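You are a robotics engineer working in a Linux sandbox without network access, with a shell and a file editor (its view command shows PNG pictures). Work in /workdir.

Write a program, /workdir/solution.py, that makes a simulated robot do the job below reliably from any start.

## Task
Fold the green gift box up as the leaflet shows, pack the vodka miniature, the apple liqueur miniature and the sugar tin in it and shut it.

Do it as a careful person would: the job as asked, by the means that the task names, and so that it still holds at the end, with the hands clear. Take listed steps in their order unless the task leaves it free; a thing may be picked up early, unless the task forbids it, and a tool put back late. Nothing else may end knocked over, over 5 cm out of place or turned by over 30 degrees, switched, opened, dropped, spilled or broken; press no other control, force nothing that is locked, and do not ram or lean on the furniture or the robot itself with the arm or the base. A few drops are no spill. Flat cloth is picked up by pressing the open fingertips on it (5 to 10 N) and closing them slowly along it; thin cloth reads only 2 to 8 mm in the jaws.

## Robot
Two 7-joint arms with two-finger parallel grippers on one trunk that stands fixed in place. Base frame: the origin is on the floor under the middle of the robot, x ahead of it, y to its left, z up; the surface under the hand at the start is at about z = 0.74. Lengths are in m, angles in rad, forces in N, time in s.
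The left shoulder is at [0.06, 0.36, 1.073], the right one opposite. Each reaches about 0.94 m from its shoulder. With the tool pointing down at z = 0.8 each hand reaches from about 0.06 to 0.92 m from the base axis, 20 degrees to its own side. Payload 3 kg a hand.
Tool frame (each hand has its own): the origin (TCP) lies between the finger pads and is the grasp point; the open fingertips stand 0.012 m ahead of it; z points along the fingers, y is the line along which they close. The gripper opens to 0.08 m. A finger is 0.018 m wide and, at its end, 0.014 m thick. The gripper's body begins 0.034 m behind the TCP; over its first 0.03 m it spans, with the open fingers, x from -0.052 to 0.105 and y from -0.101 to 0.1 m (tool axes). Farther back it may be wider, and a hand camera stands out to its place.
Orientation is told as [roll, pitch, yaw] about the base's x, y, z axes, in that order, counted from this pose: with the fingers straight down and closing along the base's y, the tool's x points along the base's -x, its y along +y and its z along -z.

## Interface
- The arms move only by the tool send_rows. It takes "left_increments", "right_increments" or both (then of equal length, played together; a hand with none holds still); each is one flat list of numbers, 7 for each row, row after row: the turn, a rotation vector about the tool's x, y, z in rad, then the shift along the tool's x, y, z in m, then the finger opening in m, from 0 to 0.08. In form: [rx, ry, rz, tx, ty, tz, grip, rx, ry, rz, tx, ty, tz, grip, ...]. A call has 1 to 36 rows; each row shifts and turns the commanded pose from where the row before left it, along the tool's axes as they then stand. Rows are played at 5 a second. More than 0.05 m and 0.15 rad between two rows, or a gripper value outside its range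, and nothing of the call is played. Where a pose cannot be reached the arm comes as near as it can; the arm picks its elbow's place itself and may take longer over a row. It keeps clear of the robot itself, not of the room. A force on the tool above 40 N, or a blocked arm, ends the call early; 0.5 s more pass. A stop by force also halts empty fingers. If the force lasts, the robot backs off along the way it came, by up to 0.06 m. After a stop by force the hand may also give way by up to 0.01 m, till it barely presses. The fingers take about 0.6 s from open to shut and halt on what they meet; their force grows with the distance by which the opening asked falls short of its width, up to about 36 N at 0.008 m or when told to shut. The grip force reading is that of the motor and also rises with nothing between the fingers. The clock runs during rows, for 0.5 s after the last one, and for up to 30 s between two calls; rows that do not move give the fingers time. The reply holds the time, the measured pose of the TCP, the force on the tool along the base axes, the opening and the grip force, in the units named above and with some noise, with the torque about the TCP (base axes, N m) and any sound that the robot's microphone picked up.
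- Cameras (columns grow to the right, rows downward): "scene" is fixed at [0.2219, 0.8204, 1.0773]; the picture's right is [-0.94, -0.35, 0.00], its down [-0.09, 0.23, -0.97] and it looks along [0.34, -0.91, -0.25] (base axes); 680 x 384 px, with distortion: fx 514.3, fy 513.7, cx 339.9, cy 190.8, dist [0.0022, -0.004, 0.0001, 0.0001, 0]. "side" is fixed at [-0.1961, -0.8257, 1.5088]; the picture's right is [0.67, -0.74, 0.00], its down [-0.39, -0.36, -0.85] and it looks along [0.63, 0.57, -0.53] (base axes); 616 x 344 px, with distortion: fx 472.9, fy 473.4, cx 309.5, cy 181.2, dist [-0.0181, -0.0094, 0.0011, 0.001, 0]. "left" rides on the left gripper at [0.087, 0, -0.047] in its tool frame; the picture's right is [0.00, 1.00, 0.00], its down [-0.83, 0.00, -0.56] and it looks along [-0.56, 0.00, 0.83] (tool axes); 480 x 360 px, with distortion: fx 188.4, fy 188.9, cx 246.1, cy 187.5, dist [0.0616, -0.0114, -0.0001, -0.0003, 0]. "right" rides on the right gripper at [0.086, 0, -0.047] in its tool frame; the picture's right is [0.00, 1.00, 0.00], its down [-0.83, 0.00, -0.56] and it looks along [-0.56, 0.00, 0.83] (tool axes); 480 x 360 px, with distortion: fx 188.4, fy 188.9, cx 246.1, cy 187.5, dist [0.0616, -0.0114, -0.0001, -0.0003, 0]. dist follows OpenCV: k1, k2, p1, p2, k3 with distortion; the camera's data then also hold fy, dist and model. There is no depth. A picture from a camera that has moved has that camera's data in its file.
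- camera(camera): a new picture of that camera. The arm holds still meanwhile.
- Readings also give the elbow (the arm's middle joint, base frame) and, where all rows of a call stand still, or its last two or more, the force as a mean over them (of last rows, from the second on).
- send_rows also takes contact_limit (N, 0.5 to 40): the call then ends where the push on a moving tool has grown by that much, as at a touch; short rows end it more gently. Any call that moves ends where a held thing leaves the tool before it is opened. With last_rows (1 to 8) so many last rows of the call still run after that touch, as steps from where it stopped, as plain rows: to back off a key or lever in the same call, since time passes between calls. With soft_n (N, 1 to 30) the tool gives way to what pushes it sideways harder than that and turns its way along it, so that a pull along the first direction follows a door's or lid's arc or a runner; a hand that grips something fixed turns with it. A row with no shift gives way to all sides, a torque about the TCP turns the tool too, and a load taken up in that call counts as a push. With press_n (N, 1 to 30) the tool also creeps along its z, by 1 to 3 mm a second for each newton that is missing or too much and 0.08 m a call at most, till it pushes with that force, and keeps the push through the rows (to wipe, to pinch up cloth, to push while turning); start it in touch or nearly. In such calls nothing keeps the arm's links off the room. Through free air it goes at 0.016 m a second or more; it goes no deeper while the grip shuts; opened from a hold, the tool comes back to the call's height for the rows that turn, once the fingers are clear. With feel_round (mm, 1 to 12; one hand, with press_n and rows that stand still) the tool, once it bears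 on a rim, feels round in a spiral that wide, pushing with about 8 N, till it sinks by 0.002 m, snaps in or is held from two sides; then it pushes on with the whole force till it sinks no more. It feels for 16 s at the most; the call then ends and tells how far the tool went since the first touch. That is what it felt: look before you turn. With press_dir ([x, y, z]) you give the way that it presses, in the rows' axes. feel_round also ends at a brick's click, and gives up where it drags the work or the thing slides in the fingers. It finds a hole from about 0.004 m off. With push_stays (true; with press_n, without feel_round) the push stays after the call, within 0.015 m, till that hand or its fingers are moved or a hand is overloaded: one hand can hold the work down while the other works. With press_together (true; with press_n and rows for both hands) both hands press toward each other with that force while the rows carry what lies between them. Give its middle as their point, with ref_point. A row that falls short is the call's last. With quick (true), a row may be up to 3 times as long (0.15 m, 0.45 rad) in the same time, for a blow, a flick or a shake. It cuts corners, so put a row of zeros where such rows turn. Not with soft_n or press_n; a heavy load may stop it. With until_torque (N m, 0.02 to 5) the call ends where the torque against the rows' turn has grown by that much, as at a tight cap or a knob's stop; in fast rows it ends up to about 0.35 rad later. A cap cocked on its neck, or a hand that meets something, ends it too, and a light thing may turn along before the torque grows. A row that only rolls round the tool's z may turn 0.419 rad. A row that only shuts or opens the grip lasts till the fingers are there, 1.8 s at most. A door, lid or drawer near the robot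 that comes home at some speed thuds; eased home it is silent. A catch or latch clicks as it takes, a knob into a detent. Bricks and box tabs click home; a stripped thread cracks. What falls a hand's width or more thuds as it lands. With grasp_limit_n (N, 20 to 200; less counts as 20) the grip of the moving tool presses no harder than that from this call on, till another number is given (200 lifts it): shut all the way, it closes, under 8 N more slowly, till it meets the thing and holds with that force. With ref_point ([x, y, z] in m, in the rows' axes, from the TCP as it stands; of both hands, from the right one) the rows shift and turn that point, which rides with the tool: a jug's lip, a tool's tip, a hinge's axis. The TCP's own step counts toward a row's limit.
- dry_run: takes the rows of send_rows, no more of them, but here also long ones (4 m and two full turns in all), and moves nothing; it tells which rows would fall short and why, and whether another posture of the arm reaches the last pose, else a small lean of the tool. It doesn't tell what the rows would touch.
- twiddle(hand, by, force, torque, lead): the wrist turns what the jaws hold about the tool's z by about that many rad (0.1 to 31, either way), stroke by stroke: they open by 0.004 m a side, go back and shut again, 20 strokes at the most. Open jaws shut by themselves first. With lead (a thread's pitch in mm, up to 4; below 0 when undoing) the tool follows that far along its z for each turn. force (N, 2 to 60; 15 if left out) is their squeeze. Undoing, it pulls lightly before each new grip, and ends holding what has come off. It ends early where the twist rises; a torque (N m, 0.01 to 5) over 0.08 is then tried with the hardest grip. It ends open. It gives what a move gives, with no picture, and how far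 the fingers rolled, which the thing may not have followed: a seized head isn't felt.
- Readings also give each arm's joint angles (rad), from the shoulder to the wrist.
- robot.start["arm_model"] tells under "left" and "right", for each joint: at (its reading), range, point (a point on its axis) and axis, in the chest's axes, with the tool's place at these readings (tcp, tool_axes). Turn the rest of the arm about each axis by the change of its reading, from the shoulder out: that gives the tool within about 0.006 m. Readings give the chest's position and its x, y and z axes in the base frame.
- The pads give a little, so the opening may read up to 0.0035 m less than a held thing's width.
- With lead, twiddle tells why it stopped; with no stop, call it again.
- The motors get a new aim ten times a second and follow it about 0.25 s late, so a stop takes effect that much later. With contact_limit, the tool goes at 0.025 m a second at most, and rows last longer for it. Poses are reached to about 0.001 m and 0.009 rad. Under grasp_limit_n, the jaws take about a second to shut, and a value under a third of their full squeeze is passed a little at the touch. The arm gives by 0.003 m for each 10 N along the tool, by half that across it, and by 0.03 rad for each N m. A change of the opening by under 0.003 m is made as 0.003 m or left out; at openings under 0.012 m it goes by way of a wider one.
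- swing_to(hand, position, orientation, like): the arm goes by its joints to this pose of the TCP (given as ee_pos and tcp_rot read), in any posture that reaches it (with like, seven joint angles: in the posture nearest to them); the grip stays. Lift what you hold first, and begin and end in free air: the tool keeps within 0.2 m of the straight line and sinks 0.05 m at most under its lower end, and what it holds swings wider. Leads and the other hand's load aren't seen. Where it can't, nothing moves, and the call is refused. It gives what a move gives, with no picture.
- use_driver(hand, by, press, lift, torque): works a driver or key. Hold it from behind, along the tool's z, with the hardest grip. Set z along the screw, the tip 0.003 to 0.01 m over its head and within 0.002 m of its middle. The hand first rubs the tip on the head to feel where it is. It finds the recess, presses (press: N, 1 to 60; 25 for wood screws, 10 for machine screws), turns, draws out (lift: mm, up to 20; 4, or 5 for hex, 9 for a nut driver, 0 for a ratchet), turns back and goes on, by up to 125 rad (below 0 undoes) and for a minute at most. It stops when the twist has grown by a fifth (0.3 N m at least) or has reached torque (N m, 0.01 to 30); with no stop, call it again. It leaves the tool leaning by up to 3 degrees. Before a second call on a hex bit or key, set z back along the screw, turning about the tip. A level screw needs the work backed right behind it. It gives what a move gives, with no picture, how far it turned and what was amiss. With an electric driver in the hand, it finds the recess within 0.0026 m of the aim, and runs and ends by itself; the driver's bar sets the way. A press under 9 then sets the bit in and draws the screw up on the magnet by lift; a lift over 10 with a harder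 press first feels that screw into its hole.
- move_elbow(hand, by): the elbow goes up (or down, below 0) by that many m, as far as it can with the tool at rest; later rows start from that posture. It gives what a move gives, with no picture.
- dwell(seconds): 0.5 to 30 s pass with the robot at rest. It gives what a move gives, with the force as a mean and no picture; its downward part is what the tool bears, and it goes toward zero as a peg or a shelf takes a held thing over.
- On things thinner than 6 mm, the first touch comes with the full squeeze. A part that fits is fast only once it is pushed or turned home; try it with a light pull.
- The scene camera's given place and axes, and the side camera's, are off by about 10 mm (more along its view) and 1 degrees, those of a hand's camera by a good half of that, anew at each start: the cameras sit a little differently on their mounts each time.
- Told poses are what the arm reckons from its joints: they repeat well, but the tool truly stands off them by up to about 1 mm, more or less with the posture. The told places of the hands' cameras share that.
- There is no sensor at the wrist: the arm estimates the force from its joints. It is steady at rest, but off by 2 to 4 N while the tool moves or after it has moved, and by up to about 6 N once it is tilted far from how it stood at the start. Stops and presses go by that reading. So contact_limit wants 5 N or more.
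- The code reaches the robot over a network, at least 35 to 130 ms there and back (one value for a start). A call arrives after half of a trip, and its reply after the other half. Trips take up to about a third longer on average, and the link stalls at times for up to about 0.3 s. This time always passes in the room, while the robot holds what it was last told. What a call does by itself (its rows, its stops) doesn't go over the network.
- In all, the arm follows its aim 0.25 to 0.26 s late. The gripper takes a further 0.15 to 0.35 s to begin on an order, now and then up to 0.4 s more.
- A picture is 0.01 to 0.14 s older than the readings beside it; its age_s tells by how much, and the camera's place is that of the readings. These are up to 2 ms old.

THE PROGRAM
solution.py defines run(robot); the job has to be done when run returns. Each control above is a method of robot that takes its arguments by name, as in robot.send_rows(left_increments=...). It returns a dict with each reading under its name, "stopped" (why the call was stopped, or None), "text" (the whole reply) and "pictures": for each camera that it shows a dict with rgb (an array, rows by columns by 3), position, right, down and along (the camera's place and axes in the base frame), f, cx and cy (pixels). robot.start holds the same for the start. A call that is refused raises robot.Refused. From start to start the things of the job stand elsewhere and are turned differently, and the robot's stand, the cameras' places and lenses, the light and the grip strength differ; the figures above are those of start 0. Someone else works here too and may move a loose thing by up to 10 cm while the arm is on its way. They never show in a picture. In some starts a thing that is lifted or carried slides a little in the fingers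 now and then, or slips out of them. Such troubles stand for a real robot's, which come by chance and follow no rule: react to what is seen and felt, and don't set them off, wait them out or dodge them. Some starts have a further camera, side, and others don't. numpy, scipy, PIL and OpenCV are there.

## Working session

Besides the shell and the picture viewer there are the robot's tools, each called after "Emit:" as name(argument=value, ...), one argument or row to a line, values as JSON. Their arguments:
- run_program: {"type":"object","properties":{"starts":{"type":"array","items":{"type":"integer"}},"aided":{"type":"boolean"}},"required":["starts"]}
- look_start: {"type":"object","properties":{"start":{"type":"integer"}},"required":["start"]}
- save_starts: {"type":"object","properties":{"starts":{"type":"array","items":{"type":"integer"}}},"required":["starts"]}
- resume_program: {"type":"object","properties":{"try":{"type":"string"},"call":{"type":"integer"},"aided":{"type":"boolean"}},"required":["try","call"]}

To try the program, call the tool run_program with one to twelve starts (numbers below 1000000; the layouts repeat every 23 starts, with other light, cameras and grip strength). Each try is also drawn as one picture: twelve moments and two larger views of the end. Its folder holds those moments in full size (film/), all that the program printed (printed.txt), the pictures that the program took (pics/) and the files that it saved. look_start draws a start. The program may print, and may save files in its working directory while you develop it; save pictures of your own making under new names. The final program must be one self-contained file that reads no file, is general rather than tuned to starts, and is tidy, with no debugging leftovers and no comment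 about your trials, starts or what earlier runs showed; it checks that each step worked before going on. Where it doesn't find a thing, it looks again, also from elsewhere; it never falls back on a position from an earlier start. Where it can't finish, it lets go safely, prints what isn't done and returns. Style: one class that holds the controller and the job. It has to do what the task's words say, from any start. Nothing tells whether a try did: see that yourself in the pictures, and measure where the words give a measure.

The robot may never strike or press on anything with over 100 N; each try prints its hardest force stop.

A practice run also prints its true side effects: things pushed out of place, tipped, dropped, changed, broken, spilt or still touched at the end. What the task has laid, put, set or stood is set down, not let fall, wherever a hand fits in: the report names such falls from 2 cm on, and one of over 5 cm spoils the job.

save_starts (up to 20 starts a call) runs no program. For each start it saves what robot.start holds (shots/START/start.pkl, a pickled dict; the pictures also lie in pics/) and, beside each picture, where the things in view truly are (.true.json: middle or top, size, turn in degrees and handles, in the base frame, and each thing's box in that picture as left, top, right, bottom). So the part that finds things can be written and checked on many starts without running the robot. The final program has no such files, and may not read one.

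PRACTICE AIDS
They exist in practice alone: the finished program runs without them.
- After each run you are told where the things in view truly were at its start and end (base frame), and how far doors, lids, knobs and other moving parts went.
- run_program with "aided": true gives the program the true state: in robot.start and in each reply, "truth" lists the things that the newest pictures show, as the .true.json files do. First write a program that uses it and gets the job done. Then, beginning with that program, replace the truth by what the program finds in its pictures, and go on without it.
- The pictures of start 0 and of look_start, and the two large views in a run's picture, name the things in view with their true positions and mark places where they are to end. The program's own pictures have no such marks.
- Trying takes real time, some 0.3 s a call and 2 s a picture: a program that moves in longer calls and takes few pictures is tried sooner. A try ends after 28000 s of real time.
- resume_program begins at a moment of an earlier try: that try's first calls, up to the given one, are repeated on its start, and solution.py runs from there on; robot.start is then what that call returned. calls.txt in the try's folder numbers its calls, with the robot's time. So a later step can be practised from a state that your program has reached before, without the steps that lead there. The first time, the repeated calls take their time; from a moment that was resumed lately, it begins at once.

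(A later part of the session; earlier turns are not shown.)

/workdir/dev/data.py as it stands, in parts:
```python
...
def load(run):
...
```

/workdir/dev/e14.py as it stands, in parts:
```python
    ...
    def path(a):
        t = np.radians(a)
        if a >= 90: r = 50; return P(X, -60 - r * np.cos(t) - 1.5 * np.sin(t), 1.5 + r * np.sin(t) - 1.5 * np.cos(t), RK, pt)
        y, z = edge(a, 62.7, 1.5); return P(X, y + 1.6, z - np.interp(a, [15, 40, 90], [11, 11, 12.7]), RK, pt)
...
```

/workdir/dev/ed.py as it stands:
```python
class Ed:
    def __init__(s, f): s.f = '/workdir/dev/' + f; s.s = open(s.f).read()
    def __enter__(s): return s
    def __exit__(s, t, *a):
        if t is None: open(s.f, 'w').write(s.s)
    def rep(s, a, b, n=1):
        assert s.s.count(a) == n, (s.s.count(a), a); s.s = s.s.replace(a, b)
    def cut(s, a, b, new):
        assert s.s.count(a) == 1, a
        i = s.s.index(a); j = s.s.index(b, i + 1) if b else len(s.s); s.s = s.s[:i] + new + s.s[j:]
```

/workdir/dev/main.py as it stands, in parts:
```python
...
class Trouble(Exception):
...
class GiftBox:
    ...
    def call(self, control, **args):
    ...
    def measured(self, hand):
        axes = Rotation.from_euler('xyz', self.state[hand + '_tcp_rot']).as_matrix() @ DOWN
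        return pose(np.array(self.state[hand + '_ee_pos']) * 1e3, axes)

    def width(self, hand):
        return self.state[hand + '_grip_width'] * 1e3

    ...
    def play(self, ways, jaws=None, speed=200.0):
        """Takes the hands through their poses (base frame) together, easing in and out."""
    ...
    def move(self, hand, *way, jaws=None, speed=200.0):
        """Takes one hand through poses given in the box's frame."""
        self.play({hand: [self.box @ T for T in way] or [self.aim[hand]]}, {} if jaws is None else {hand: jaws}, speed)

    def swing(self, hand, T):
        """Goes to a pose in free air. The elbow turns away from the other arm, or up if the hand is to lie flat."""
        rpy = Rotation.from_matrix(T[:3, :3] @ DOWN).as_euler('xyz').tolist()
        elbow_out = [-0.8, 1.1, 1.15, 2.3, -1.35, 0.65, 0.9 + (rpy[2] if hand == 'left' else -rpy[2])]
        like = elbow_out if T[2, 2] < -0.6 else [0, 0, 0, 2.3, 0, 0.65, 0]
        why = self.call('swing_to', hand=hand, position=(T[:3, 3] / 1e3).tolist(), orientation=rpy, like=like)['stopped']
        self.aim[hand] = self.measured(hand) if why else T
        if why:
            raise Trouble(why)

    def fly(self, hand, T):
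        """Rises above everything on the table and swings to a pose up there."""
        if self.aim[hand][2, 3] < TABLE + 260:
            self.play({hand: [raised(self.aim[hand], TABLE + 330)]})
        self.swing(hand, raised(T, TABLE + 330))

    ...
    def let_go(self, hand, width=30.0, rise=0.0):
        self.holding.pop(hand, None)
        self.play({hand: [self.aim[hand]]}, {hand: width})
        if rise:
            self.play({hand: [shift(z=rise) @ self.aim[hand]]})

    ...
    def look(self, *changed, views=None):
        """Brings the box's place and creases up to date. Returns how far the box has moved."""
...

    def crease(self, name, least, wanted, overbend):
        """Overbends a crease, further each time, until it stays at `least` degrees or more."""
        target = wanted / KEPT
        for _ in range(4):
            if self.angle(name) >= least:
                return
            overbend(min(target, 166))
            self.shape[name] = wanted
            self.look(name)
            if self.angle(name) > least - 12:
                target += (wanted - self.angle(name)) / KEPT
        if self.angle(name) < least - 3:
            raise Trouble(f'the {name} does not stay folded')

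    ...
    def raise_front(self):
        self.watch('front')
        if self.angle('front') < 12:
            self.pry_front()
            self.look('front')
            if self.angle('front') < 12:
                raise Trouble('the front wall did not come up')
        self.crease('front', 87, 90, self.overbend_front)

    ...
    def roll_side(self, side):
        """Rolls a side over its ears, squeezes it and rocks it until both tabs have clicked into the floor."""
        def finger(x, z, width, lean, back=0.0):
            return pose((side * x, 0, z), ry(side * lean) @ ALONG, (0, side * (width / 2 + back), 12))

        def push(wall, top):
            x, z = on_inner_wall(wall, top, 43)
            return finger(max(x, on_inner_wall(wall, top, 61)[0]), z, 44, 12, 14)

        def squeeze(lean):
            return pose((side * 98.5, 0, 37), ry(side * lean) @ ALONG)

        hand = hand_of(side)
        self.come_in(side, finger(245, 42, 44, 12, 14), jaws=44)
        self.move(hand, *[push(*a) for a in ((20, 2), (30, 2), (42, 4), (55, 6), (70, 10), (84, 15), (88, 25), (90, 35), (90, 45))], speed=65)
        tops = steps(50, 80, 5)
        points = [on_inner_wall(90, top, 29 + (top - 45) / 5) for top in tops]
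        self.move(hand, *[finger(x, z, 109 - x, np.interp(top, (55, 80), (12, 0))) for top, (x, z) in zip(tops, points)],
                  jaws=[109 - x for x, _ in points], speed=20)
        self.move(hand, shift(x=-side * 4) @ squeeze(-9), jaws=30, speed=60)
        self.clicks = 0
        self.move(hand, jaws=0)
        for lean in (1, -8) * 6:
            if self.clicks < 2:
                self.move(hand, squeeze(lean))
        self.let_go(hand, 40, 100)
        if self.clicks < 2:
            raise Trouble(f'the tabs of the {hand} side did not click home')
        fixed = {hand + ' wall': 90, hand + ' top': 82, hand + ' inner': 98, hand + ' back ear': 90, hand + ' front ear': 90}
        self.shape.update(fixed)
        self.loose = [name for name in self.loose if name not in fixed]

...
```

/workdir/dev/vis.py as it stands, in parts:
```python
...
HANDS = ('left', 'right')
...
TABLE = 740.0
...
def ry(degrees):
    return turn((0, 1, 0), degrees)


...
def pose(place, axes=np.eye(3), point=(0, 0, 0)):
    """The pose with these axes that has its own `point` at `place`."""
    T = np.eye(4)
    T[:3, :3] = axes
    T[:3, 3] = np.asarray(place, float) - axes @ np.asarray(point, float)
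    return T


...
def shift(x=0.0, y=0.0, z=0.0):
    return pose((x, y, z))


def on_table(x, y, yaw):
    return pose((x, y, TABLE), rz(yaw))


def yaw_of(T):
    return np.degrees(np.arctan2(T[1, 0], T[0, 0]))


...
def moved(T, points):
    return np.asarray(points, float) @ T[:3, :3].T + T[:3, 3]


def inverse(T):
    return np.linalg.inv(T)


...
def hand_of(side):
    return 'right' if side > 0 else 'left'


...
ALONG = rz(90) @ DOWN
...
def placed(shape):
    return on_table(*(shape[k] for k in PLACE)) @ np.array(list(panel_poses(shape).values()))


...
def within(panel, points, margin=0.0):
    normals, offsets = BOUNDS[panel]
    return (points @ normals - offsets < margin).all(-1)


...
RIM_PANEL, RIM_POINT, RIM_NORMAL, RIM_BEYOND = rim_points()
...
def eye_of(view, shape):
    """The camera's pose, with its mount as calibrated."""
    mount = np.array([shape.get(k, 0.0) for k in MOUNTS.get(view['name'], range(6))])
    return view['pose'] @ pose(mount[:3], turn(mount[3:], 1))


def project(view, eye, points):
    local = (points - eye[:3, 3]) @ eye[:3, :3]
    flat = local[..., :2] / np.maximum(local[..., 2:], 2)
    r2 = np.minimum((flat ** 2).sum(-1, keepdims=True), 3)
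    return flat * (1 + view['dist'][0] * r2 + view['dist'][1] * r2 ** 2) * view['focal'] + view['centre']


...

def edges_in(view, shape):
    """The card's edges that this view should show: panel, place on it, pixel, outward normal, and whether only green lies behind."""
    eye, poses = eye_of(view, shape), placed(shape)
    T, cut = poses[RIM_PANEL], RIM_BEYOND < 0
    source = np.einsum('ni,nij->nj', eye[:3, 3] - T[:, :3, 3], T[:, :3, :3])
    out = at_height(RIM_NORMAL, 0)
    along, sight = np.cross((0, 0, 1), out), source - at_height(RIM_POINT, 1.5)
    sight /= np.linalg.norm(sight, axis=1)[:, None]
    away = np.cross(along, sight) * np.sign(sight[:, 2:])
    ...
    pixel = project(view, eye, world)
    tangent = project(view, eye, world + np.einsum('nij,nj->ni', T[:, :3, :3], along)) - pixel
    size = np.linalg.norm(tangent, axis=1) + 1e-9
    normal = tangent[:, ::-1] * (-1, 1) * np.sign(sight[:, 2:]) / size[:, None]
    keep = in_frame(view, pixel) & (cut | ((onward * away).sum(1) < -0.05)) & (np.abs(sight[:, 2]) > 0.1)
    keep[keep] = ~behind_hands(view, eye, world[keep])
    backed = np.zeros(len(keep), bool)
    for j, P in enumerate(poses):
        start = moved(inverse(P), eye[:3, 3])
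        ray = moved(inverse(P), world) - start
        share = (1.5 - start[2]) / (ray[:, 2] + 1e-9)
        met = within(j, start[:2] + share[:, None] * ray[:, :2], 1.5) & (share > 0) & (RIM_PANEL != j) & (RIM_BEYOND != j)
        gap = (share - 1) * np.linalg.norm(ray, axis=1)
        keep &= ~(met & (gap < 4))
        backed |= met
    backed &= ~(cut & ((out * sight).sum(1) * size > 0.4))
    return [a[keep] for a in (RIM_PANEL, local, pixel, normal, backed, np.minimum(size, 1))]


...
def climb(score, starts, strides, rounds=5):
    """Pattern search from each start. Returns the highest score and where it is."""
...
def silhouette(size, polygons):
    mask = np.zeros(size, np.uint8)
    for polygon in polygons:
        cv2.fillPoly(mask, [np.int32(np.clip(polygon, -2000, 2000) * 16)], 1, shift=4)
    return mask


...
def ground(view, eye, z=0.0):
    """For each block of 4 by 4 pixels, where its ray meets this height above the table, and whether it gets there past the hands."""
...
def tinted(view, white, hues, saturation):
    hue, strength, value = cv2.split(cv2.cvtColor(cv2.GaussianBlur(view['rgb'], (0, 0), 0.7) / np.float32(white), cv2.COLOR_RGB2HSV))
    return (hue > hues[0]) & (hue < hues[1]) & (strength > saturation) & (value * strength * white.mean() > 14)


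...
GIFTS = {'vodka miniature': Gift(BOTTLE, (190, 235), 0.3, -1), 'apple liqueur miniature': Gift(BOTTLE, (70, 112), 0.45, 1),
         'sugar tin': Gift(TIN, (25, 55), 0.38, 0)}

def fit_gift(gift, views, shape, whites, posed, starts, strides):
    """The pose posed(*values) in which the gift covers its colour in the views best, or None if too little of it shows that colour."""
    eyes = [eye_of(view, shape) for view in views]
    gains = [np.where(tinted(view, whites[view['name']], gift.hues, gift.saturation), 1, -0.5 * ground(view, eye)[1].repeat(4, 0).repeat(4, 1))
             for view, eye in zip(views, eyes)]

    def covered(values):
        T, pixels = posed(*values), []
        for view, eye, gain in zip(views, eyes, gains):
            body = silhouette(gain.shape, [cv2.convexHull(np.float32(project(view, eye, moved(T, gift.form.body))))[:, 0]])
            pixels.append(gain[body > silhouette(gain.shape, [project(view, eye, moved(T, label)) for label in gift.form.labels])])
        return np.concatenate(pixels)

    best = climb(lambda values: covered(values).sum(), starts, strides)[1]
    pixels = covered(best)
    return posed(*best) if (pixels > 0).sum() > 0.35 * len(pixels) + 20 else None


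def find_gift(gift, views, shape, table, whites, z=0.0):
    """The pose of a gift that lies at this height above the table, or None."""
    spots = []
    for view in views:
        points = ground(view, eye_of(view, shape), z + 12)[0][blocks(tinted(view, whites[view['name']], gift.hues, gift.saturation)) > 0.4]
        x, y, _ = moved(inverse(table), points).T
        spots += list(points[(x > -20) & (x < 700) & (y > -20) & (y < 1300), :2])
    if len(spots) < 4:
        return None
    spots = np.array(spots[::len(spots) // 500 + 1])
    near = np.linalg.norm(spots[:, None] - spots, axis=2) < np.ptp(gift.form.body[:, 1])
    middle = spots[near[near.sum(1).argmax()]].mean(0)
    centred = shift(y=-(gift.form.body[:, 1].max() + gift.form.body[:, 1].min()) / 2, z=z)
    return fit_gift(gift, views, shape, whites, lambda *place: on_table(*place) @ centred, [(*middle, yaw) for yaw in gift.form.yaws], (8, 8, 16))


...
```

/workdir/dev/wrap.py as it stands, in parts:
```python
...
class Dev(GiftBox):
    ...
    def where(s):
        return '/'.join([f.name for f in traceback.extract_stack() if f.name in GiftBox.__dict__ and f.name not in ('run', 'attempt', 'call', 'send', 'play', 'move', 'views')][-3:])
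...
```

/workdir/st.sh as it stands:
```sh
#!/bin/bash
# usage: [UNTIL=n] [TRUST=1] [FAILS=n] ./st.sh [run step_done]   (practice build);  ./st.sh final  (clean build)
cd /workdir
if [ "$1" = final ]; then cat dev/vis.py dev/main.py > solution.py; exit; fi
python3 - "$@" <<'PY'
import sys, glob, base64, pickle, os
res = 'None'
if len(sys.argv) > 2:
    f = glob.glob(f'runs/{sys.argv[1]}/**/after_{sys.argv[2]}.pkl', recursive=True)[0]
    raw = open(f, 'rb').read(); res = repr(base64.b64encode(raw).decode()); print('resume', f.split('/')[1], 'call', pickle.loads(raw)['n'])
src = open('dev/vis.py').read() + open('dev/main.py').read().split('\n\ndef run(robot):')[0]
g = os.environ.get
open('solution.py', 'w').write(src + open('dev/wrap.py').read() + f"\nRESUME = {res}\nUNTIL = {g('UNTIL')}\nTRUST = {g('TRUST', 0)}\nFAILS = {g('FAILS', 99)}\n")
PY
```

View /workdir/v/m.png

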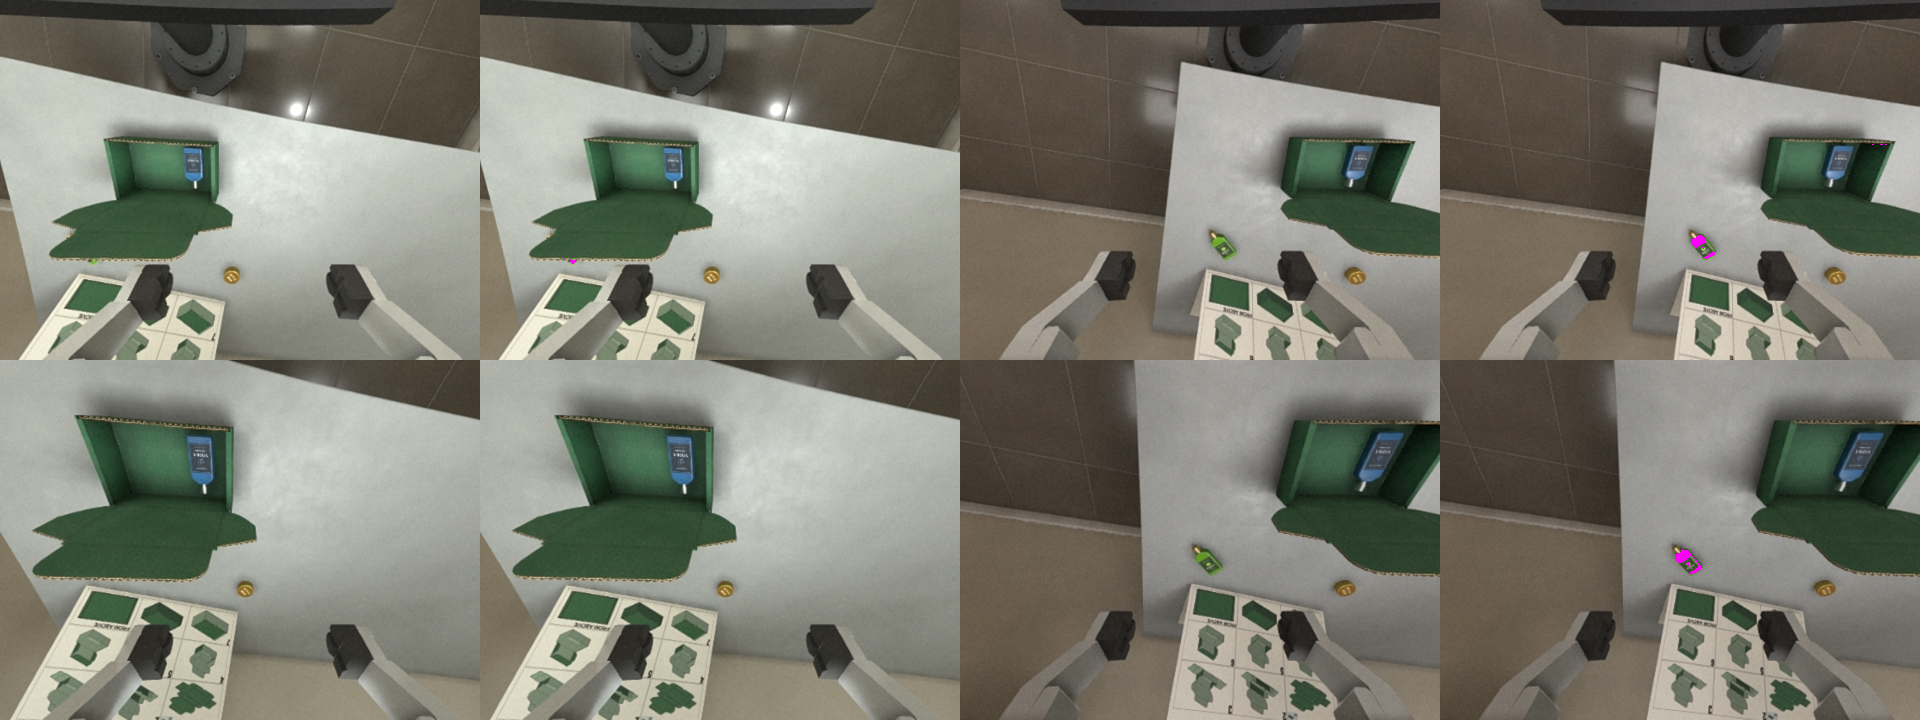

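```bash
cd /workdir/dev && python3 - <<'E'
from ed import Ed
with Ed('vis.py') as e:
    e.rep('''def edges_in(view, shape):''', '''def crossing(panel, P, eye, points):
    """Whether the sight line through each point meets this panel, and how far beyond the point."""
    start = moved(inverse(P), eye[:3, 3])
    ray = moved(inverse(P), points) - start
    share = (1.5 - start[2]) / (ray[..., 2] + 1e-9)
    return within(panel, start[:2] + share[..., None] * ray[..., :2], 1.5) & (share > 0), (share - 1) * np.linalg.norm(ray, axis=-1)


def edges_in(view, shape):''')
    e.cut("        start = moved(inverse(P), eye[:3, 3])\n        ray = moved(inverse(P), world) - start", "        keep &= ~(met & (gap < 4))", """        met, gap = crossing(j, P, eye, world)
        met &= (RIM_PANEL != j) & (RIM_BEYOND != j)
""")
    e.cut("def fit_gift(", "def find_gift(", '''def fit_gift(gift, views, shape, whites, posed, starts, strides):
    """The pose posed(*values) in which the gift covers its colour best, or None if no view shows enough of it there."""
    eyes, gains = [eye_of(view, shape) for view in views], []
    for view, eye in zip(views, eyes):
        points, clear = ground(view, eye, posed(*starts[0])[2, 3] - TABLE + 15)
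        for j, P in enumerate(placed(shape)):
            met, gap = crossing(j, P, eye, points)
            clear &= ~(met & (gap < 0))
        gains.append(np.where(tinted(view, whites[view['name']], gift.hues, gift.saturation), 1, -0.5 * clear.repeat(4, 0).repeat(4, 1)))

    def covered(values):
        T = posed(*values)
        for view, eye, gain in zip(views, eyes, gains):
            body = silhouette(gain.shape, [cv2.convexHull(np.float32(project(view, eye, moved(T, gift.form.body))))[:, 0]])
            yield gain[body > silhouette(gain.shape, [project(view, eye, moved(T, label)) for label in gift.form.labels])]

    best = climb(lambda values: sum(pixels.sum() for pixels in covered(values)), starts, strides)[1]
    return posed(*best) if any((pixels > 0).sum() > 0.35 * len(pixels) + 12 for pixels in covered(best)) else None


''')
    e.rep("""    return fit_gift(gift, views, shape, whites, lambda *place: on_table(*place) @ centred, [(*middle, yaw) for yaw in gift.form.yaws], (8, 8, 16))""",
"""    starts = [(*middle, yaw) for yaw in gift.form.yaws]
    return fit_gift(gift, views, shape, whites, lambda *place: on_table(*place) @ centred, starts, (8, 8, 16 if len(starts) > 1 else 0))""")
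with Ed('main.py') as e:
    e.cut("        why = self.call('swing_to'", "    def fly(", """        try:
            why = self.call('swing_to', hand=hand, position=(T[:3, 3] / 1e3).tolist(), orientation=rpy, like=like)['stopped']
        except Trouble:
            return self.play({hand: [T]})
        self.aim[hand] = self.measured(hand) if why else T
        if why:
            raise Trouble(why)

""")
    e.rep("def crease(self, name, least, wanted, overbend):", "def crease(self, name, least, wanted, overbend, bent_along=()):")
    e.rep("            self.look(name)\n", "            self.look(name, *bent_along)\n")
    e.rep("self.crease('front', 87, 90, self.overbend_front)", "self.crease('front', 86.5, 91, self.overbend_front, [hand + ' front ear' for hand in HANDS])")
    e.rep('''        """Rolls a side over its ears, squeezes it and rocks it until both tabs have clicked into the floor."""''', '''        """Rolls a side up and over its ears."""''')
    e.rep('''        def squeeze(lean):
            return pose((side * 98.5, 0, 37), ry(side * lean) @ ALONG)

''', '')
    e.cut("        self.move(hand, shift(x=-side * 4) @ squeeze(-9), jaws=30, speed=60)", "        fixed = {hand + ' wall': 90", '''        self.latch_side(side)

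    def latch_side(self, side):
        """Squeezes and rocks a rolled side until its tabs are in their slots, then presses them home from above."""
        def squeeze(lean):
            return pose((side * 98.5, 0, 37), ry(side * lean) @ ALONG)

        def on_top(z):
            return pose((side * 99, 0, z), ALONG, (0, 0, 12))

        hand, self.clicks = hand_of(side), 0
        for _ in range(3):
            self.move(hand, shift(x=-side * 4) @ squeeze(-9), jaws=30, speed=60)
            self.move(hand, jaws=0)
            for _ in range(6):
                self.move(hand, squeeze(1), squeeze(-8), squeeze(1), speed=60)
                if self.width(hand) < 9.6:
                    break
            self.let_go(hand, 40, 65)
            if self.clicks < 2:
                self.move(hand, jaws=0)
                self.move(hand, on_top(72))
                self.move(hand, on_top(63), speed=15)
                self.move(hand, on_top(80), on_top(100), jaws=[0, 30])
            if self.clicks >= 2:
                break
        else:
            raise Trouble(f'the tabs of the {hand} side did not click home')
''')
E
cd .. && python3 dev/dry.py 22 && cat > /tmp/a.py <<'E'
import sys,time; sys.path.insert(0,'/workdir/dev')
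from data import *
O=load('059_start22'); st=pickle.load(open(glob.glob('/workdir/runs/059_start22/**/after_7.pkl',recursive=True)[0],'rb'))
for ns in ((241,242),(245,246),(249,250),(241,)):
    V=[view(o) for o in O if o['n'] in ns]
    for n,g in GIFTS.items():
        t=time.time(); T=find_gift(g,V,st['shape'],st['table'],st['whites']); print(ns,n[:5],T is not None and (T[:2,3].round(),round(yaw_of(T))),round(time.time()-t,1))
E
python3 /tmp/a.py; FAILS=1 ./st.sh
```

```text
The box is folded, packed and shut.
22 calls 267 t 564 [454.  62. -93.]    close_right_side[0, 9, 26] let_go[0, 11, 26]
(241, 242) vodka (array([457., 113.]), -91) 0.3
(241, 242) apple (array([ 670., -194.]), 120) 0.3
(241, 242) sugar (array([778., 191.]), 0) 0.1
(245, 246) vodka (array([456., 112.]), -92) 0.3
(245, 246) apple (array([ 680., -191.]), 116) 0.3
(245, 246) sugar (array([778., 192.]), 0) 0.1
(249, 250) vodka (array([452., 118.]), -91) 0.3
(249, 250) apple (array([ 673., -197.]), 129) 0.3
(249, 250) sugar (array([776., 195.]), 0) 0.1
(241,) vodka (array([456., 109.]), -94) 0.1
(241,) apple False 0.0
(241,) sugar (array([777., 189.]), 0) 0.1
```

Emit:
run_program(
  starts=[22,5,3,20,11],
  aided=true,
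)

```text
start 22: the program ran to its end; ended at 548 s after 274 calls; force stops 0; side effects: none; picture: runs/061_start22/film.png
truly, at the start (base frame, m): green gift box middle [0.477, 0.067, 0.741], turned -93.0 degrees; vodka miniature middle [0.439, -0.247, 0.75], turned -108.0 degrees; green gift box inside top [0.481, 0.067, 0.743], turned -93.0 degrees; apple liqueur miniature middle [0.673, -0.192, 0.75], turned 126.0 degrees; sugar tin middle [0.775, 0.191, 0.749], turned -144.0 degrees; green gift box left lid wing middle [0.669, 0.171, 0.741], turned to 0.0 degrees (shut 90.0, open 0.0); green gift box left back ear middle [0.576, 0.189, 0.741], turned to 0.0 degrees (shut 90.0, open 0.0); green gift box lid middle [0.661, 0.056, 0.741], turned to -0.0 degrees (shut 90.0, open 0.0); green gift box back wall middle [0.57, 0.061, 0.741], turned to -0.0 degrees (shut 90.0, open 0.0); green gift box right inner wall middle [0.465, -0.137, 0.741], turned to 0.0 degrees (shut 90.0, open 0.0); green gift box left outer wall middle [0.485, 0.202, 0.741], turned to 0.0 degrees (shut 90.0, open 0.0); green gift box left wall top middle [0.487, 0.236, 0.741], turned to 0.0 degrees (shut 90.0, open 0.0); green gift box right back ear middle [0.561, -0.066, 0.741], turned to 0.0 degrees (shut 90.0, open 0.0); green gift box left inner wall middle [0.489, 0.271, 0.741], turned to 0.0 degrees (shut 90.0, open 0.0); green gift box right wall top middle [0.467, -0.103, 0.741], turned to 0.0 degrees (shut 90.0, open 0.0); green gift box tuck flap middle [0.749, 0.051, 0.741], turned to -0.0 degrees (shut 90.0, open 0.0)
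truly, at the end (base frame, m): green gift box middle [0.458, 0.062, 0.741], turned -92.0 degrees; vodka miniature middle [0.461, 0.112, 0.753], turned -92.0 degrees; green gift box inside top [0.462, 0.061, 0.743], turned -92.0 degrees; apple liqueur miniature middle [0.711, -0.137, 0.75], turned 127.0 degrees; sugar tin middle [0.775, 0.191, 0.749], turned -144.0 degrees; green gift box right lid wing middle [0.516, -0.056, 0.865], turned to 0.1 degrees (shut 90.0, open 0.0); green gift box right back ear middle [0.488, -0.04, 0.772], turned to 89.6 degrees (shut 90.0, open 0.0); gift box leaflet middle [0.914, -0.059, 0.873], turned -106.0 degrees; green gift box right wall top middle [0.454, -0.039, 0.805], turned to 79.7 degrees (shut 90.0, open 0.0); green gift box right outer wall middle [0.454, -0.042, 0.773], turned to 89.6 degrees (shut 90.0, open 0.0); green gift box right inner wall middle [0.454, -0.035, 0.775], turned to 99.5 degrees (shut 90.0, open 0.0); green gift box lid middle [0.521, 0.059, 0.864], turned to 0.1 degrees (shut 90.0, open 0.0); green gift box back wall middle [0.52, 0.059, 0.773], turned to 89.2 degrees (shut 90.0, open 0.0); green gift box right front ear middle [0.42, -0.037, 0.772], turned to 89.6 degrees (shut 90.0, open 0.0); green gift box tuck flap middle [0.522, 0.059, 0.952], turned to 0.0 degrees (shut 90.0, open 0.0); green gift box left lid wing middle [0.526, 0.174, 0.865], turned to 0.2 degrees (shut 90.0, open 0.0)
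truly, parts that move: green gift box left lid wing turns from 90 (shut) to 0 (open) degrees: 0 at the start, 0 to 0.2 on the way, 0.2 at the end; green gift box left back ear turns from 90 (shut) to 0 (open) degrees: 0 at the start, 0 to 145.3 on the way, 89.6 at the end; green gift box lid turns from 90 (shut) to 0 (open) degrees: -0 at the start, -0 to 0.1 on the way, 0.1 at the end; green gift box back wall turns from 90 (shut) to 0 (open) degrees: -0 at the start, -0 to 90.9 on the way, 89.2 at the end; green gift box right inner wall turns from 90 (shut) to 0 (open) degrees: 0 at the start, -1.1 to 100.7 on the way, 99.5 at the end; green gift box left outer wall turns from 90 (shut) to 0 (open) degrees: 0 at the start, -7.2 to 90.4 on the way, 89.6 at the end; green gift box left wall top turns from 90 (shut) to 0 (open) degrees: 0 at the start, -1.7 to 99.4 on the way, 79.8 at the end; green gift box right back ear turns from 90 (shut) to 0 (open) degrees: 0 at the start, 0 to 146.1 on the way, 89.6 at the end
Could not fold the left ears in: stopped in row 6 (right hand): the held thing left the tool; the commanded pose is now the measured one
  (call 108)
Could not pack the apple liqueur miniature: the apple liqueur miniature is no longer where it was
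  (call 271)
ended at step 8, call 274, t=547.6

start 5: the program crashed; ended at 63 s after 36 calls; force stops 0; side effects: none; picture: runs/061_start5/film.png
truly, at the start (base frame, m): green gift box middle [0.471, 0.147, 0.741], turned -79.0 degrees; vodka miniature middle [0.66, -0.153, 0.75], turned 3.0 degrees; green gift box inside top [0.475, 0.148, 0.743], turned -79.0 degrees; apple liqueur miniature middle [0.69, -0.038, 0.75], turned -108.0 degrees; sugar tin middle [0.605, 0.422, 0.749], turned 95.0 degrees; green gift box left wall top middle [0.44, 0.314, 0.741], turned to 0.0 degrees (shut 90.0, open 0.0); green gift box left back ear middle [0.538, 0.289, 0.741], turned to 0.0 degrees (shut 90.0, open 0.0); green gift box left outer wall middle [0.446, 0.28, 0.741], turned to 0.0 degrees (shut 90.0, open 0.0); green gift box left inner wall middle [0.433, 0.348, 0.741], turned to 0.0 degrees (shut 90.0, open 0.0); green gift box left lid wing middle [0.632, 0.295, 0.741], turned to 0.0 degrees (shut 90.0, open 0.0); green gift box left front ear middle [0.357, 0.255, 0.741], turned to -0.0 degrees (shut 90.0, open 0.0); green gift box back wall middle [0.563, 0.165, 0.741], turned to -0.0 degrees (shut 90.0, open 0.0); green gift box right inner wall middle [0.509, -0.053, 0.741], turned to 0.0 degrees (shut 90.0, open 0.0); green gift box right wall top middle [0.503, -0.02, 0.741], turned to 0.0 degrees (shut 90.0, open 0.0); green gift box right back ear middle [0.585, 0.039, 0.741], turned to 0.0 degrees (shut 90.0, open 0.0); green gift box lid middle [0.653, 0.182, 0.741], turned to -0.0 degrees (shut 90.0, open 0.0)
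truly, at the end (base frame, m): green gift box middle [0.485, 0.166, 0.742], turned -87.0 degrees; vodka miniature middle [0.66, -0.153, 0.75], turned 3.0 degrees; green gift box inside top [0.489, 0.166, 0.743], turned -87.0 degrees; apple liqueur miniature middle [0.69, -0.038, 0.75], turned -108.0 degrees; sugar tin middle [0.605, 0.422, 0.749], turned 95.0 degrees; green gift box left front ear middle [0.386, 0.288, 0.742], turned to 0.0 degrees (shut 90.0, open 0.0); green gift box front wall middle [0.392, 0.16, 0.742], turned to 0.0 degrees (shut 90.0, open 0.0); green gift box right back ear middle [0.584, 0.044, 0.742], turned to 0.0 degrees (shut 90.0, open 0.0); green gift box right outer wall middle [0.493, 0.031, 0.742], turned to 0.0 degrees (shut 90.0, open 0.0); green gift box right wall top middle [0.495, -0.004, 0.742], turned to -0.0 degrees (shut 90.0, open 0.0); green gift box right lid wing middle [0.677, 0.062, 0.742], turned to 0.0 degrees (shut 90.0, open 0.0); green gift box left outer wall middle [0.477, 0.301, 0.742], turned to 0.0 degrees (shut 90.0, open 0.0); green gift box right inner wall middle [0.497, -0.038, 0.742], turned to -0.0 degrees (shut 90.0, open 0.0); green gift box left wall top middle [0.475, 0.335, 0.742], turned to -0.0 degrees (shut 90.0, open 0.0); green gift box back wall middle [0.578, 0.171, 0.741], turned to -0.0 degrees (shut 90.0, open 0.0); green gift box left inner wall middle [0.473, 0.37, 0.742], turned to -0.0 degrees (shut 90.0, open 0.0)
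truly, parts that move: green gift box left wall top turns from 90 (shut) to 0 (open) degrees: 0 at the start, 0 to 0 on the way, -0 at the end; green gift box left back ear turns from 90 (shut) to 0 (open) degrees: 0 at the start, 0 to 0 on the way, 0 at the end; green gift box left outer wall turns from 90 (shut) to 0 (open) degrees: 0 at the start, 0 to 0 on the way, 0 at the end; green gift box left inner wall turns from 90 (shut) to 0 (open) degrees: 0 at the start, 0 to 0 on the way, -0 at the end; green gift box left lid wing turns from 90 (shut) to 0 (open) degrees: 0 at the start, 0 to 0 on the way, 0 at the end; green gift box left front ear turns from 90 (shut) to 0 (open) degrees: -0 at the start, -0 to -0 on the way, 0 at the end; green gift box back wall turns from 90 (shut) to 0 (open) degrees: -0 at the start, -0 to -0 on the way, -0 at the end; green gift box right inner wall turns from 90 (shut) to 0 (open) degrees: 0 at the start, 0 to 0 on the way, -0 at the end
Could not raise the front wall: a pose was out of reach
  (call 33)
Traceback (most recent call last):
  File "solution.py", line 1255, in attempt
    step()
    ~~~~^^
  File "solution.py", line 903, in raise_front
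    self.pry_front()
    ~~~~~~~~~~~~~~^^
  File "solution.py", line 871, in pry_front
    self.hover({holder: stop(125, 70), hand: shift(x=side * 130, z=70) @ edge(0, 70)}, {holder: 78, hand: 76})
    ~~~~~~~~~~^^^^^^^^^^^^^^^^^^^^^^^^^^^^^^^^^^^^^^^^^^^^^^^^^^^^^^^^^^^^^^^^^^^^^^^^^^^^^^^^^^^^^^^^^^^^^^^^
  File "solution.py", line 771, in hover
    self.play({h: [self.box @ T] for h, T in poses.items()}, jaws)
    ~~~~~~~~~^^^^^^^^^^^^^^^^^^^^^^^^^^^^^^^^^^^^^^^^^^^^^^^^^^^^^
  File "solution.py", line 669, in play
    rows = rows[self.send(rows[:36]):]
                ~~~~~~~~~^^^^^^^^^^^
  File "solution.py", line 685, in send
    raise Trouble(why or 'a pose was out of reach')
<run_path>.Trouble: a pose was out of reach

During handling of the above exception, another exception occurred:

Traceback (most recent call last):
  File "solution.py", line 1339, in run
    if not c.attempt(what, step): print('GAVE UP', what); break
           ~~~~~~~~~^^^^^^^^^^^^
  File "solution.py", line 1259, in attempt
    self.back_off()
    ~~~~~~~~~~~~~^^
  File "solution.py", line 1331, in back_off
    super().back_off()
    ~~~~~~~~~~~~~~~~^^
  File "solution.py", line 741, in back_off
    self.play({hand: [out, raised(out, TABLE + 170)]}, speed=120)
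    ~~~~~~~~~^^^^^^^^^^^^^^^^^^^^^^^^^^^^^^^^^^^^^^^^^^^^^^^^^^^^
  File "solution.py", line 669, in play
    rows = rows[self.send(rows[:36]):]
                ~~~~~~~~~^^^^^^^^^^^
  File "solution.py", line 685, in send
    raise Trouble(why or 'a pose was out of reach')
<run_path>.Trouble: a pose was out of reach

start 3: the program ran to its end; ended at 49 s after 31 calls; force stops 0; side effects: none; picture: runs/061_start3/film.png
truly, at the start (base frame, m): green gift box middle [0.383, -0.113, 0.741], turned -93.0 degrees; vodka miniature middle [0.303, -0.418, 0.75], turned 75.0 degrees; green gift box inside top [0.387, -0.114, 0.743], turned -93.0 degrees; apple liqueur miniature middle [0.514, -0.389, 0.75], turned 63.0 degrees; sugar tin middle [0.583, 0.087, 0.749], turned -23.0 degrees; green gift box right inner wall middle [0.373, -0.317, 0.741], turned to 0.0 degrees (shut 90.0, open 0.0); green gift box right wall top middle [0.375, -0.283, 0.741], turned to 0.0 degrees (shut 90.0, open 0.0); green gift box right outer wall middle [0.376, -0.248, 0.741], turned to 0.0 degrees (shut 90.0, open 0.0); green gift box left lid wing middle [0.573, -0.007, 0.741], turned to 0.0 degrees (shut 90.0, open 0.0); green gift box right back ear middle [0.468, -0.245, 0.741], turned to 0.0 degrees (shut 90.0, open 0.0); green gift box left back ear middle [0.48, 0.01, 0.741], turned to 0.0 degrees (shut 90.0, open 0.0); green gift box right front ear middle [0.285, -0.236, 0.741], turned to -0.0 degrees (shut 90.0, open 0.0); green gift box lid middle [0.567, -0.122, 0.741], turned to -0.0 degrees (shut 90.0, open 0.0); green gift box back wall middle [0.476, -0.118, 0.741], turned to -0.0 degrees (shut 90.0, open 0.0); green gift box left outer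 wall middle [0.389, 0.021, 0.741], turned to 0.0 degrees (shut 90.0, open 0.0); green gift box left wall top middle [0.391, 0.056, 0.741], turned to 0.0 degrees (shut 90.0, open 0.0)
truly, at the end (base frame, m): green gift box middle [0.383, -0.113, 0.741], turned -93.0 degrees; vodka miniature middle [0.303, -0.418, 0.75], turned 75.0 degrees; green gift box inside top [0.387, -0.114, 0.743], turned -93.0 degrees; apple liqueur miniature middle [0.514, -0.389, 0.75], turned 63.0 degrees; sugar tin middle [0.583, 0.087, 0.749], turned -23.0 degrees; green gift box left lid wing middle [0.573, -0.007, 0.741], turned to 0.0 degrees (shut 90.0, open 0.0); green gift box left back ear middle [0.48, 0.01, 0.741], turned to 0.0 degrees (shut 90.0, open 0.0); green gift box left inner wall middle [0.392, 0.091, 0.741], turned to 0.0 degrees (shut 90.0, open 0.0); green gift box left wall top middle [0.391, 0.056, 0.741], turned to 0.0 degrees (shut 90.0, open 0.0); green gift box left outer wall middle [0.389, 0.021, 0.741], turned to 0.0 degrees (shut 90.0, open 0.0); green gift box lid middle [0.567, -0.122, 0.741], turned to -0.0 degrees (shut 90.0, open 0.0); green gift box tuck flap middle [0.655, -0.126, 0.741], turned to -0.0 degrees (shut 90.0, open 0.0); green gift box back wall middle [0.476, -0.118, 0.741], turned to -0.0 degrees (shut 90.0, open 0.0); green gift box left front ear middle [0.297, 0.018, 0.741], turned to -0.0 degrees (shut 90.0, open 0.0); green gift box right lid wing middle [0.563, -0.237, 0.741], turned to 0.0 degrees (shut 90.0, open 0.0); green gift box right back ear middle [0.468, -0.245, 0.741], turned to 0.0 degrees (shut 90.0, open 0.0)
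truly, parts that move: green gift box right inner wall turns from 90 (shut) to 0 (open) degrees: 0 at the start, 0 to 0 on the way, 0 at the end; green gift box right wall top turns from 90 (shut) to 0 (open) degrees: 0 at the start, 0 to 0 on the way, 0 at the end; green gift box right outer wall turns from 90 (shut) to 0 (open) degrees: 0 at the start, 0 to 0 on the way, 0 at the end; green gift box left lid wing turns from 90 (shut) to 0 (open) degrees: 0 at the start, 0 to 0 on the way, 0 at the end; green gift box right back ear turns from 90 (shut) to 0 (open) degrees: 0 at the start, 0 to 0 on the way, 0 at the end; green gift box left back ear turns from 90 (shut) to 0 (open) degrees: 0 at the start, 0 to 0 on the way, 0 at the end; green gift box right front ear turns from 90 (shut) to 0 (open) degrees: -0 at the start, -0 to -0 on the way, -0 at the end; green gift box lid turns from 90 (shut) to 0 (open) degrees: -0 at the start, -0 to -0 on the way, -0 at the end
Could not lay the blank out: the sugar tin is no longer where it was
  (call 23)
Could not lay the blank out: the sugar tin is no longer where it was
  (call 28)
ended at step 1, call 31, t=48.9

start 20: the program ran to its end; ended at 603 s after 285 calls; force stops 2, the hardest at 50 N; side effects: gift box left back ear is still touched; gift box right inner is still touched; picture: runs/061_start20/film.png
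truly, at the start (base frame, m): green gift box middle [0.554, -0.059, 0.741], turned 70.0 degrees; vodka miniature middle [0.599, -0.337, 0.75], turned -93.0 degrees; green gift box inside top [0.55, -0.057, 0.743], turned 70.0 degrees; apple liqueur miniature middle [0.338, -0.18, 0.75], turned -97.0 degrees; sugar tin middle [0.75, 0.105, 0.749], turned 44.0 degrees; green gift box right inner wall middle [0.623, 0.133, 0.741], turned to 0.0 degrees (shut 90.0, open 0.0); green gift box right wall top middle [0.611, 0.101, 0.741], turned to 0.0 degrees (shut 90.0, open 0.0); green gift box right outer wall middle [0.599, 0.068, 0.741], turned to 0.0 degrees (shut 90.0, open 0.0); green gift box right front ear middle [0.683, 0.03, 0.741], turned to -0.0 degrees (shut 90.0, open 0.0); green gift box right back ear middle [0.511, 0.092, 0.741], turned to 0.0 degrees (shut 90.0, open 0.0); green gift box left front ear middle [0.596, -0.21, 0.741], turned to -0.0 degrees (shut 90.0, open 0.0); green gift box left inner wall middle [0.484, -0.251, 0.741], turned to 0.0 degrees (shut 90.0, open 0.0); green gift box left wall top middle [0.496, -0.218, 0.741], turned to 0.0 degrees (shut 90.0, open 0.0); green gift box left outer wall middle [0.508, -0.186, 0.741], turned to 0.0 degrees (shut 90.0, open 0.0); green gift box right lid wing middle [0.418, 0.113, 0.741], turned to 0.0 degrees (shut 90.0, open 0.0); gift box leaflet middle [0.86, -0.198, 0.873], turned -101.0 degrees
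truly, at the end (base frame, m): green gift box middle [0.484, 0.038, 0.741], turned -85.0 degrees; vodka miniature middle [0.599, -0.337, 0.75], turned -93.0 degrees; green gift box inside top [0.488, 0.038, 0.743], turned -85.0 degrees; apple liqueur miniature middle [0.338, -0.18, 0.75], turned -97.0 degrees; sugar tin middle [0.735, 0.359, 0.749], turned 44.0 degrees; green gift box left back ear middle [0.512, 0.152, 0.773], turned to 65.2 degrees (shut 90.0, open 0.0); green gift box right inner wall middle [0.493, -0.076, 0.801], turned to 56.8 degrees (shut 90.0, open 0.0); green gift box left outer wall middle [0.473, 0.172, 0.742], turned to 0.4 degrees (shut 90.0, open 0.0); green gift box right back ear middle [0.527, -0.06, 0.773], turned to 87.8 degrees (shut 90.0, open 0.0); green gift box right front ear middle [0.458, -0.066, 0.772], turned to 86.5 degrees (shut 90.0, open 0.0); green gift box right wall top middle [0.496, -0.107, 0.791], turned to 63.3 degrees (shut 90.0, open 0.0); green gift box left front ear middle [0.441, 0.137, 0.772], turned to 85.6 degrees (shut 90.0, open 0.0); green gift box right outer wall middle [0.494, -0.087, 0.765], turned to 46.9 degrees (shut 90.0, open 0.0); green gift box left wall top middle [0.47, 0.207, 0.742], turned to -0.2 degrees (shut 90.0, open 0.0); green gift box right lid wing middle [0.56, -0.072, 0.865], turned to 0.1 degrees (shut 90.0, open 0.0); green gift box left lid wing middle [0.541, 0.158, 0.865], turned to 0.3 degrees (shut 90.0, open 0.0)
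truly, parts that move: green gift box right inner wall turns from 90 (shut) to 0 (open) degrees: 0 at the start, -1.2 to 117.2 on the way, 56.8 at the end; green gift box right wall top turns from 90 (shut) to 0 (open) degrees: 0 at the start, -1.7 to 98.8 on the way, 63.3 at the end; green gift box right outer wall turns from 90 (shut) to 0 (open) degrees: 0 at the start, -7.5 to 90.4 on the way, 46.9 at the end; green gift box right front ear turns from 90 (shut) to 0 (open) degrees: -0 at the start, -27.8 to 145.4 on the way, 86.5 at the end; green gift box right back ear turns from 90 (shut) to 0 (open) degrees: 0 at the start, 0 to 145.3 on the way, 87.8 at the end; green gift box left front ear turns from 90 (shut) to 0 (open) degrees: -0 at the start, -27.8 to 146.6 on the way, 85.6 at the end; green gift box left inner wall turns from 90 (shut) to 0 (open) degrees: 0 at the start, -1.1 to 0 on the way, -0.3 at the end; green gift box left wall top turns from 90 (shut) to 0 (open) degrees: 0 at the start, -1.7 to 0 on the way, -0.2 at the end
Could not raise the back and close the right side: stopped in row 7 (right hand): the force on the tool passed its limit at 50 N (the readings are from after the stop); the commanded pose is now the measured one
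  (call 248)
Could not raise the back and close the right side: stopped in row 6 (right hand): the force on the tool passed its limit at 41 N (the readings are from after the stop); the commanded pose is now the measured one
  (call 282)
ended at step 5, call 285, t=602.4

start 11: the program ran to its end; ended at 98 s after 60 calls; force stops 0; side effects: none; picture: runs/061_start11/film.png
truly, at the start (base frame, m): green gift box middle [0.403, 0.173, 0.741], turned -111.0 degrees; vodka miniature middle [0.317, -0.129, 0.75], turned -10.0 degrees; green gift box inside top [0.406, 0.172, 0.743], turned -111.0 degrees; apple liqueur miniature middle [0.438, -0.104, 0.75], turned -62.0 degrees; sugar tin middle [0.524, 0.457, 0.749], turned 175.0 degrees; green gift box right lid wing middle [0.534, -0.001, 0.741], turned to 0.0 degrees (shut 90.0, open 0.0); green gift box right back ear middle [0.442, 0.021, 0.741], turned to 0.0 degrees (shut 90.0, open 0.0); green gift box right inner wall middle [0.329, -0.017, 0.741], turned to 0.0 degrees (shut 90.0, open 0.0); green gift box right wall top middle [0.341, 0.015, 0.741], turned to 0.0 degrees (shut 90.0, open 0.0); green gift box right outer wall middle [0.354, 0.047, 0.741], turned to 0.0 degrees (shut 90.0, open 0.0); green gift box lid middle [0.575, 0.107, 0.741], turned to -0.0 degrees (shut 90.0, open 0.0); green gift box back wall middle [0.489, 0.14, 0.741], turned to -0.0 degrees (shut 90.0, open 0.0); green gift box left inner wall middle [0.476, 0.364, 0.741], turned to 0.0 degrees (shut 90.0, open 0.0); green gift box left wall top middle [0.464, 0.332, 0.741], turned to 0.0 degrees (shut 90.0, open 0.0); green gift box tuck flap middle [0.656, 0.075, 0.741], turned to -0.0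 degrees (shut 90.0, open 0.0); green gift box left outer wall middle [0.451, 0.299, 0.741], turned to 0.0 degrees (shut 90.0, open 0.0)
truly, at the end (base frame, m): green gift box middle [0.392, 0.194, 0.742], turned -94.0 degrees; vodka miniature middle [0.317, -0.129, 0.75], turned -10.0 degrees; green gift box inside top [0.396, 0.194, 0.743], turned -94.0 degrees; apple liqueur miniature middle [0.438, -0.104, 0.75], turned -62.0 degrees; sugar tin middle [0.524, 0.457, 0.749], turned 175.0 degrees; green gift box left back ear middle [0.492, 0.315, 0.742], turned to 0.0 degrees (shut 90.0, open 0.0); green gift box left outer wall middle [0.401, 0.329, 0.742], turned to 0.0 degrees (shut 90.0, open 0.0); green gift box left wall top middle [0.403, 0.363, 0.742], turned to -0.0 degrees (shut 90.0, open 0.0); green gift box left lid wing middle [0.584, 0.297, 0.742], turned to 0.0 degrees (shut 90.0, open 0.0); green gift box left inner wall middle [0.405, 0.398, 0.742], turned to -0.0 degrees (shut 90.0, open 0.0); green gift box front wall middle [0.299, 0.2, 0.742], turned to 0.0 degrees (shut 90.0, open 0.0); green gift box back wall middle [0.485, 0.188, 0.742], turned to -0.0 degrees (shut 90.0, open 0.0); green gift box left front ear middle [0.309, 0.327, 0.742], turned to 0.0 degrees (shut 90.0, open 0.0); green gift box lid middle [0.576, 0.182, 0.741], turned to 0.0 degrees (shut 90.0, open 0.0); green gift box right front ear middle [0.292, 0.073, 0.742], turned to 0.0 degrees (shut 90.0, open 0.0); green gift box tuck flap middle [0.663, 0.176, 0.741], turned to -0.0 degrees (shut 90.0, open 0.0)
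truly, parts that move: green gift box right lid wing turns from 90 (shut) to 0 (open) degrees: 0 at the start, 0 to 0 on the way, 0 at the end; green gift box right back ear turns from 90 (shut) to 0 (open) degrees: 0 at the start, 0 to 0 on the way, 0 at the end; green gift box right inner wall turns from 90 (shut) to 0 (open) degrees: 0 at the start, 0 to 0 on the way, -0 at the end; green gift box right wall top turns from 90 (shut) to 0 (open) degrees: 0 at the start, 0 to 0 on the way, -0 at the end; green gift box right outer wall turns from 90 (shut) to 0 (open) degrees: 0 at the start, 0 to 0 on the way, 0 at the end; green gift box lid turns from 90 (shut) to 0 (open) degrees: -0 at the start, -0 to -0 on the way, 0 at the end; green gift box back wall turns from 90 (shut) to 0 (open) degrees: -0 at the start, -0 to -0 on the way, -0 at the end; green gift box left inner wall turns from 90 (shut) to 0 (open) degrees: 0 at the start, 0 to 0 on the way, -0 at the end
Could not raise the front wall: a pose was out of reach
  (call 42)
Could not raise the front wall: a pose was out of reach
  (call 57)
ended at step 2, call 60, t=98.0
```

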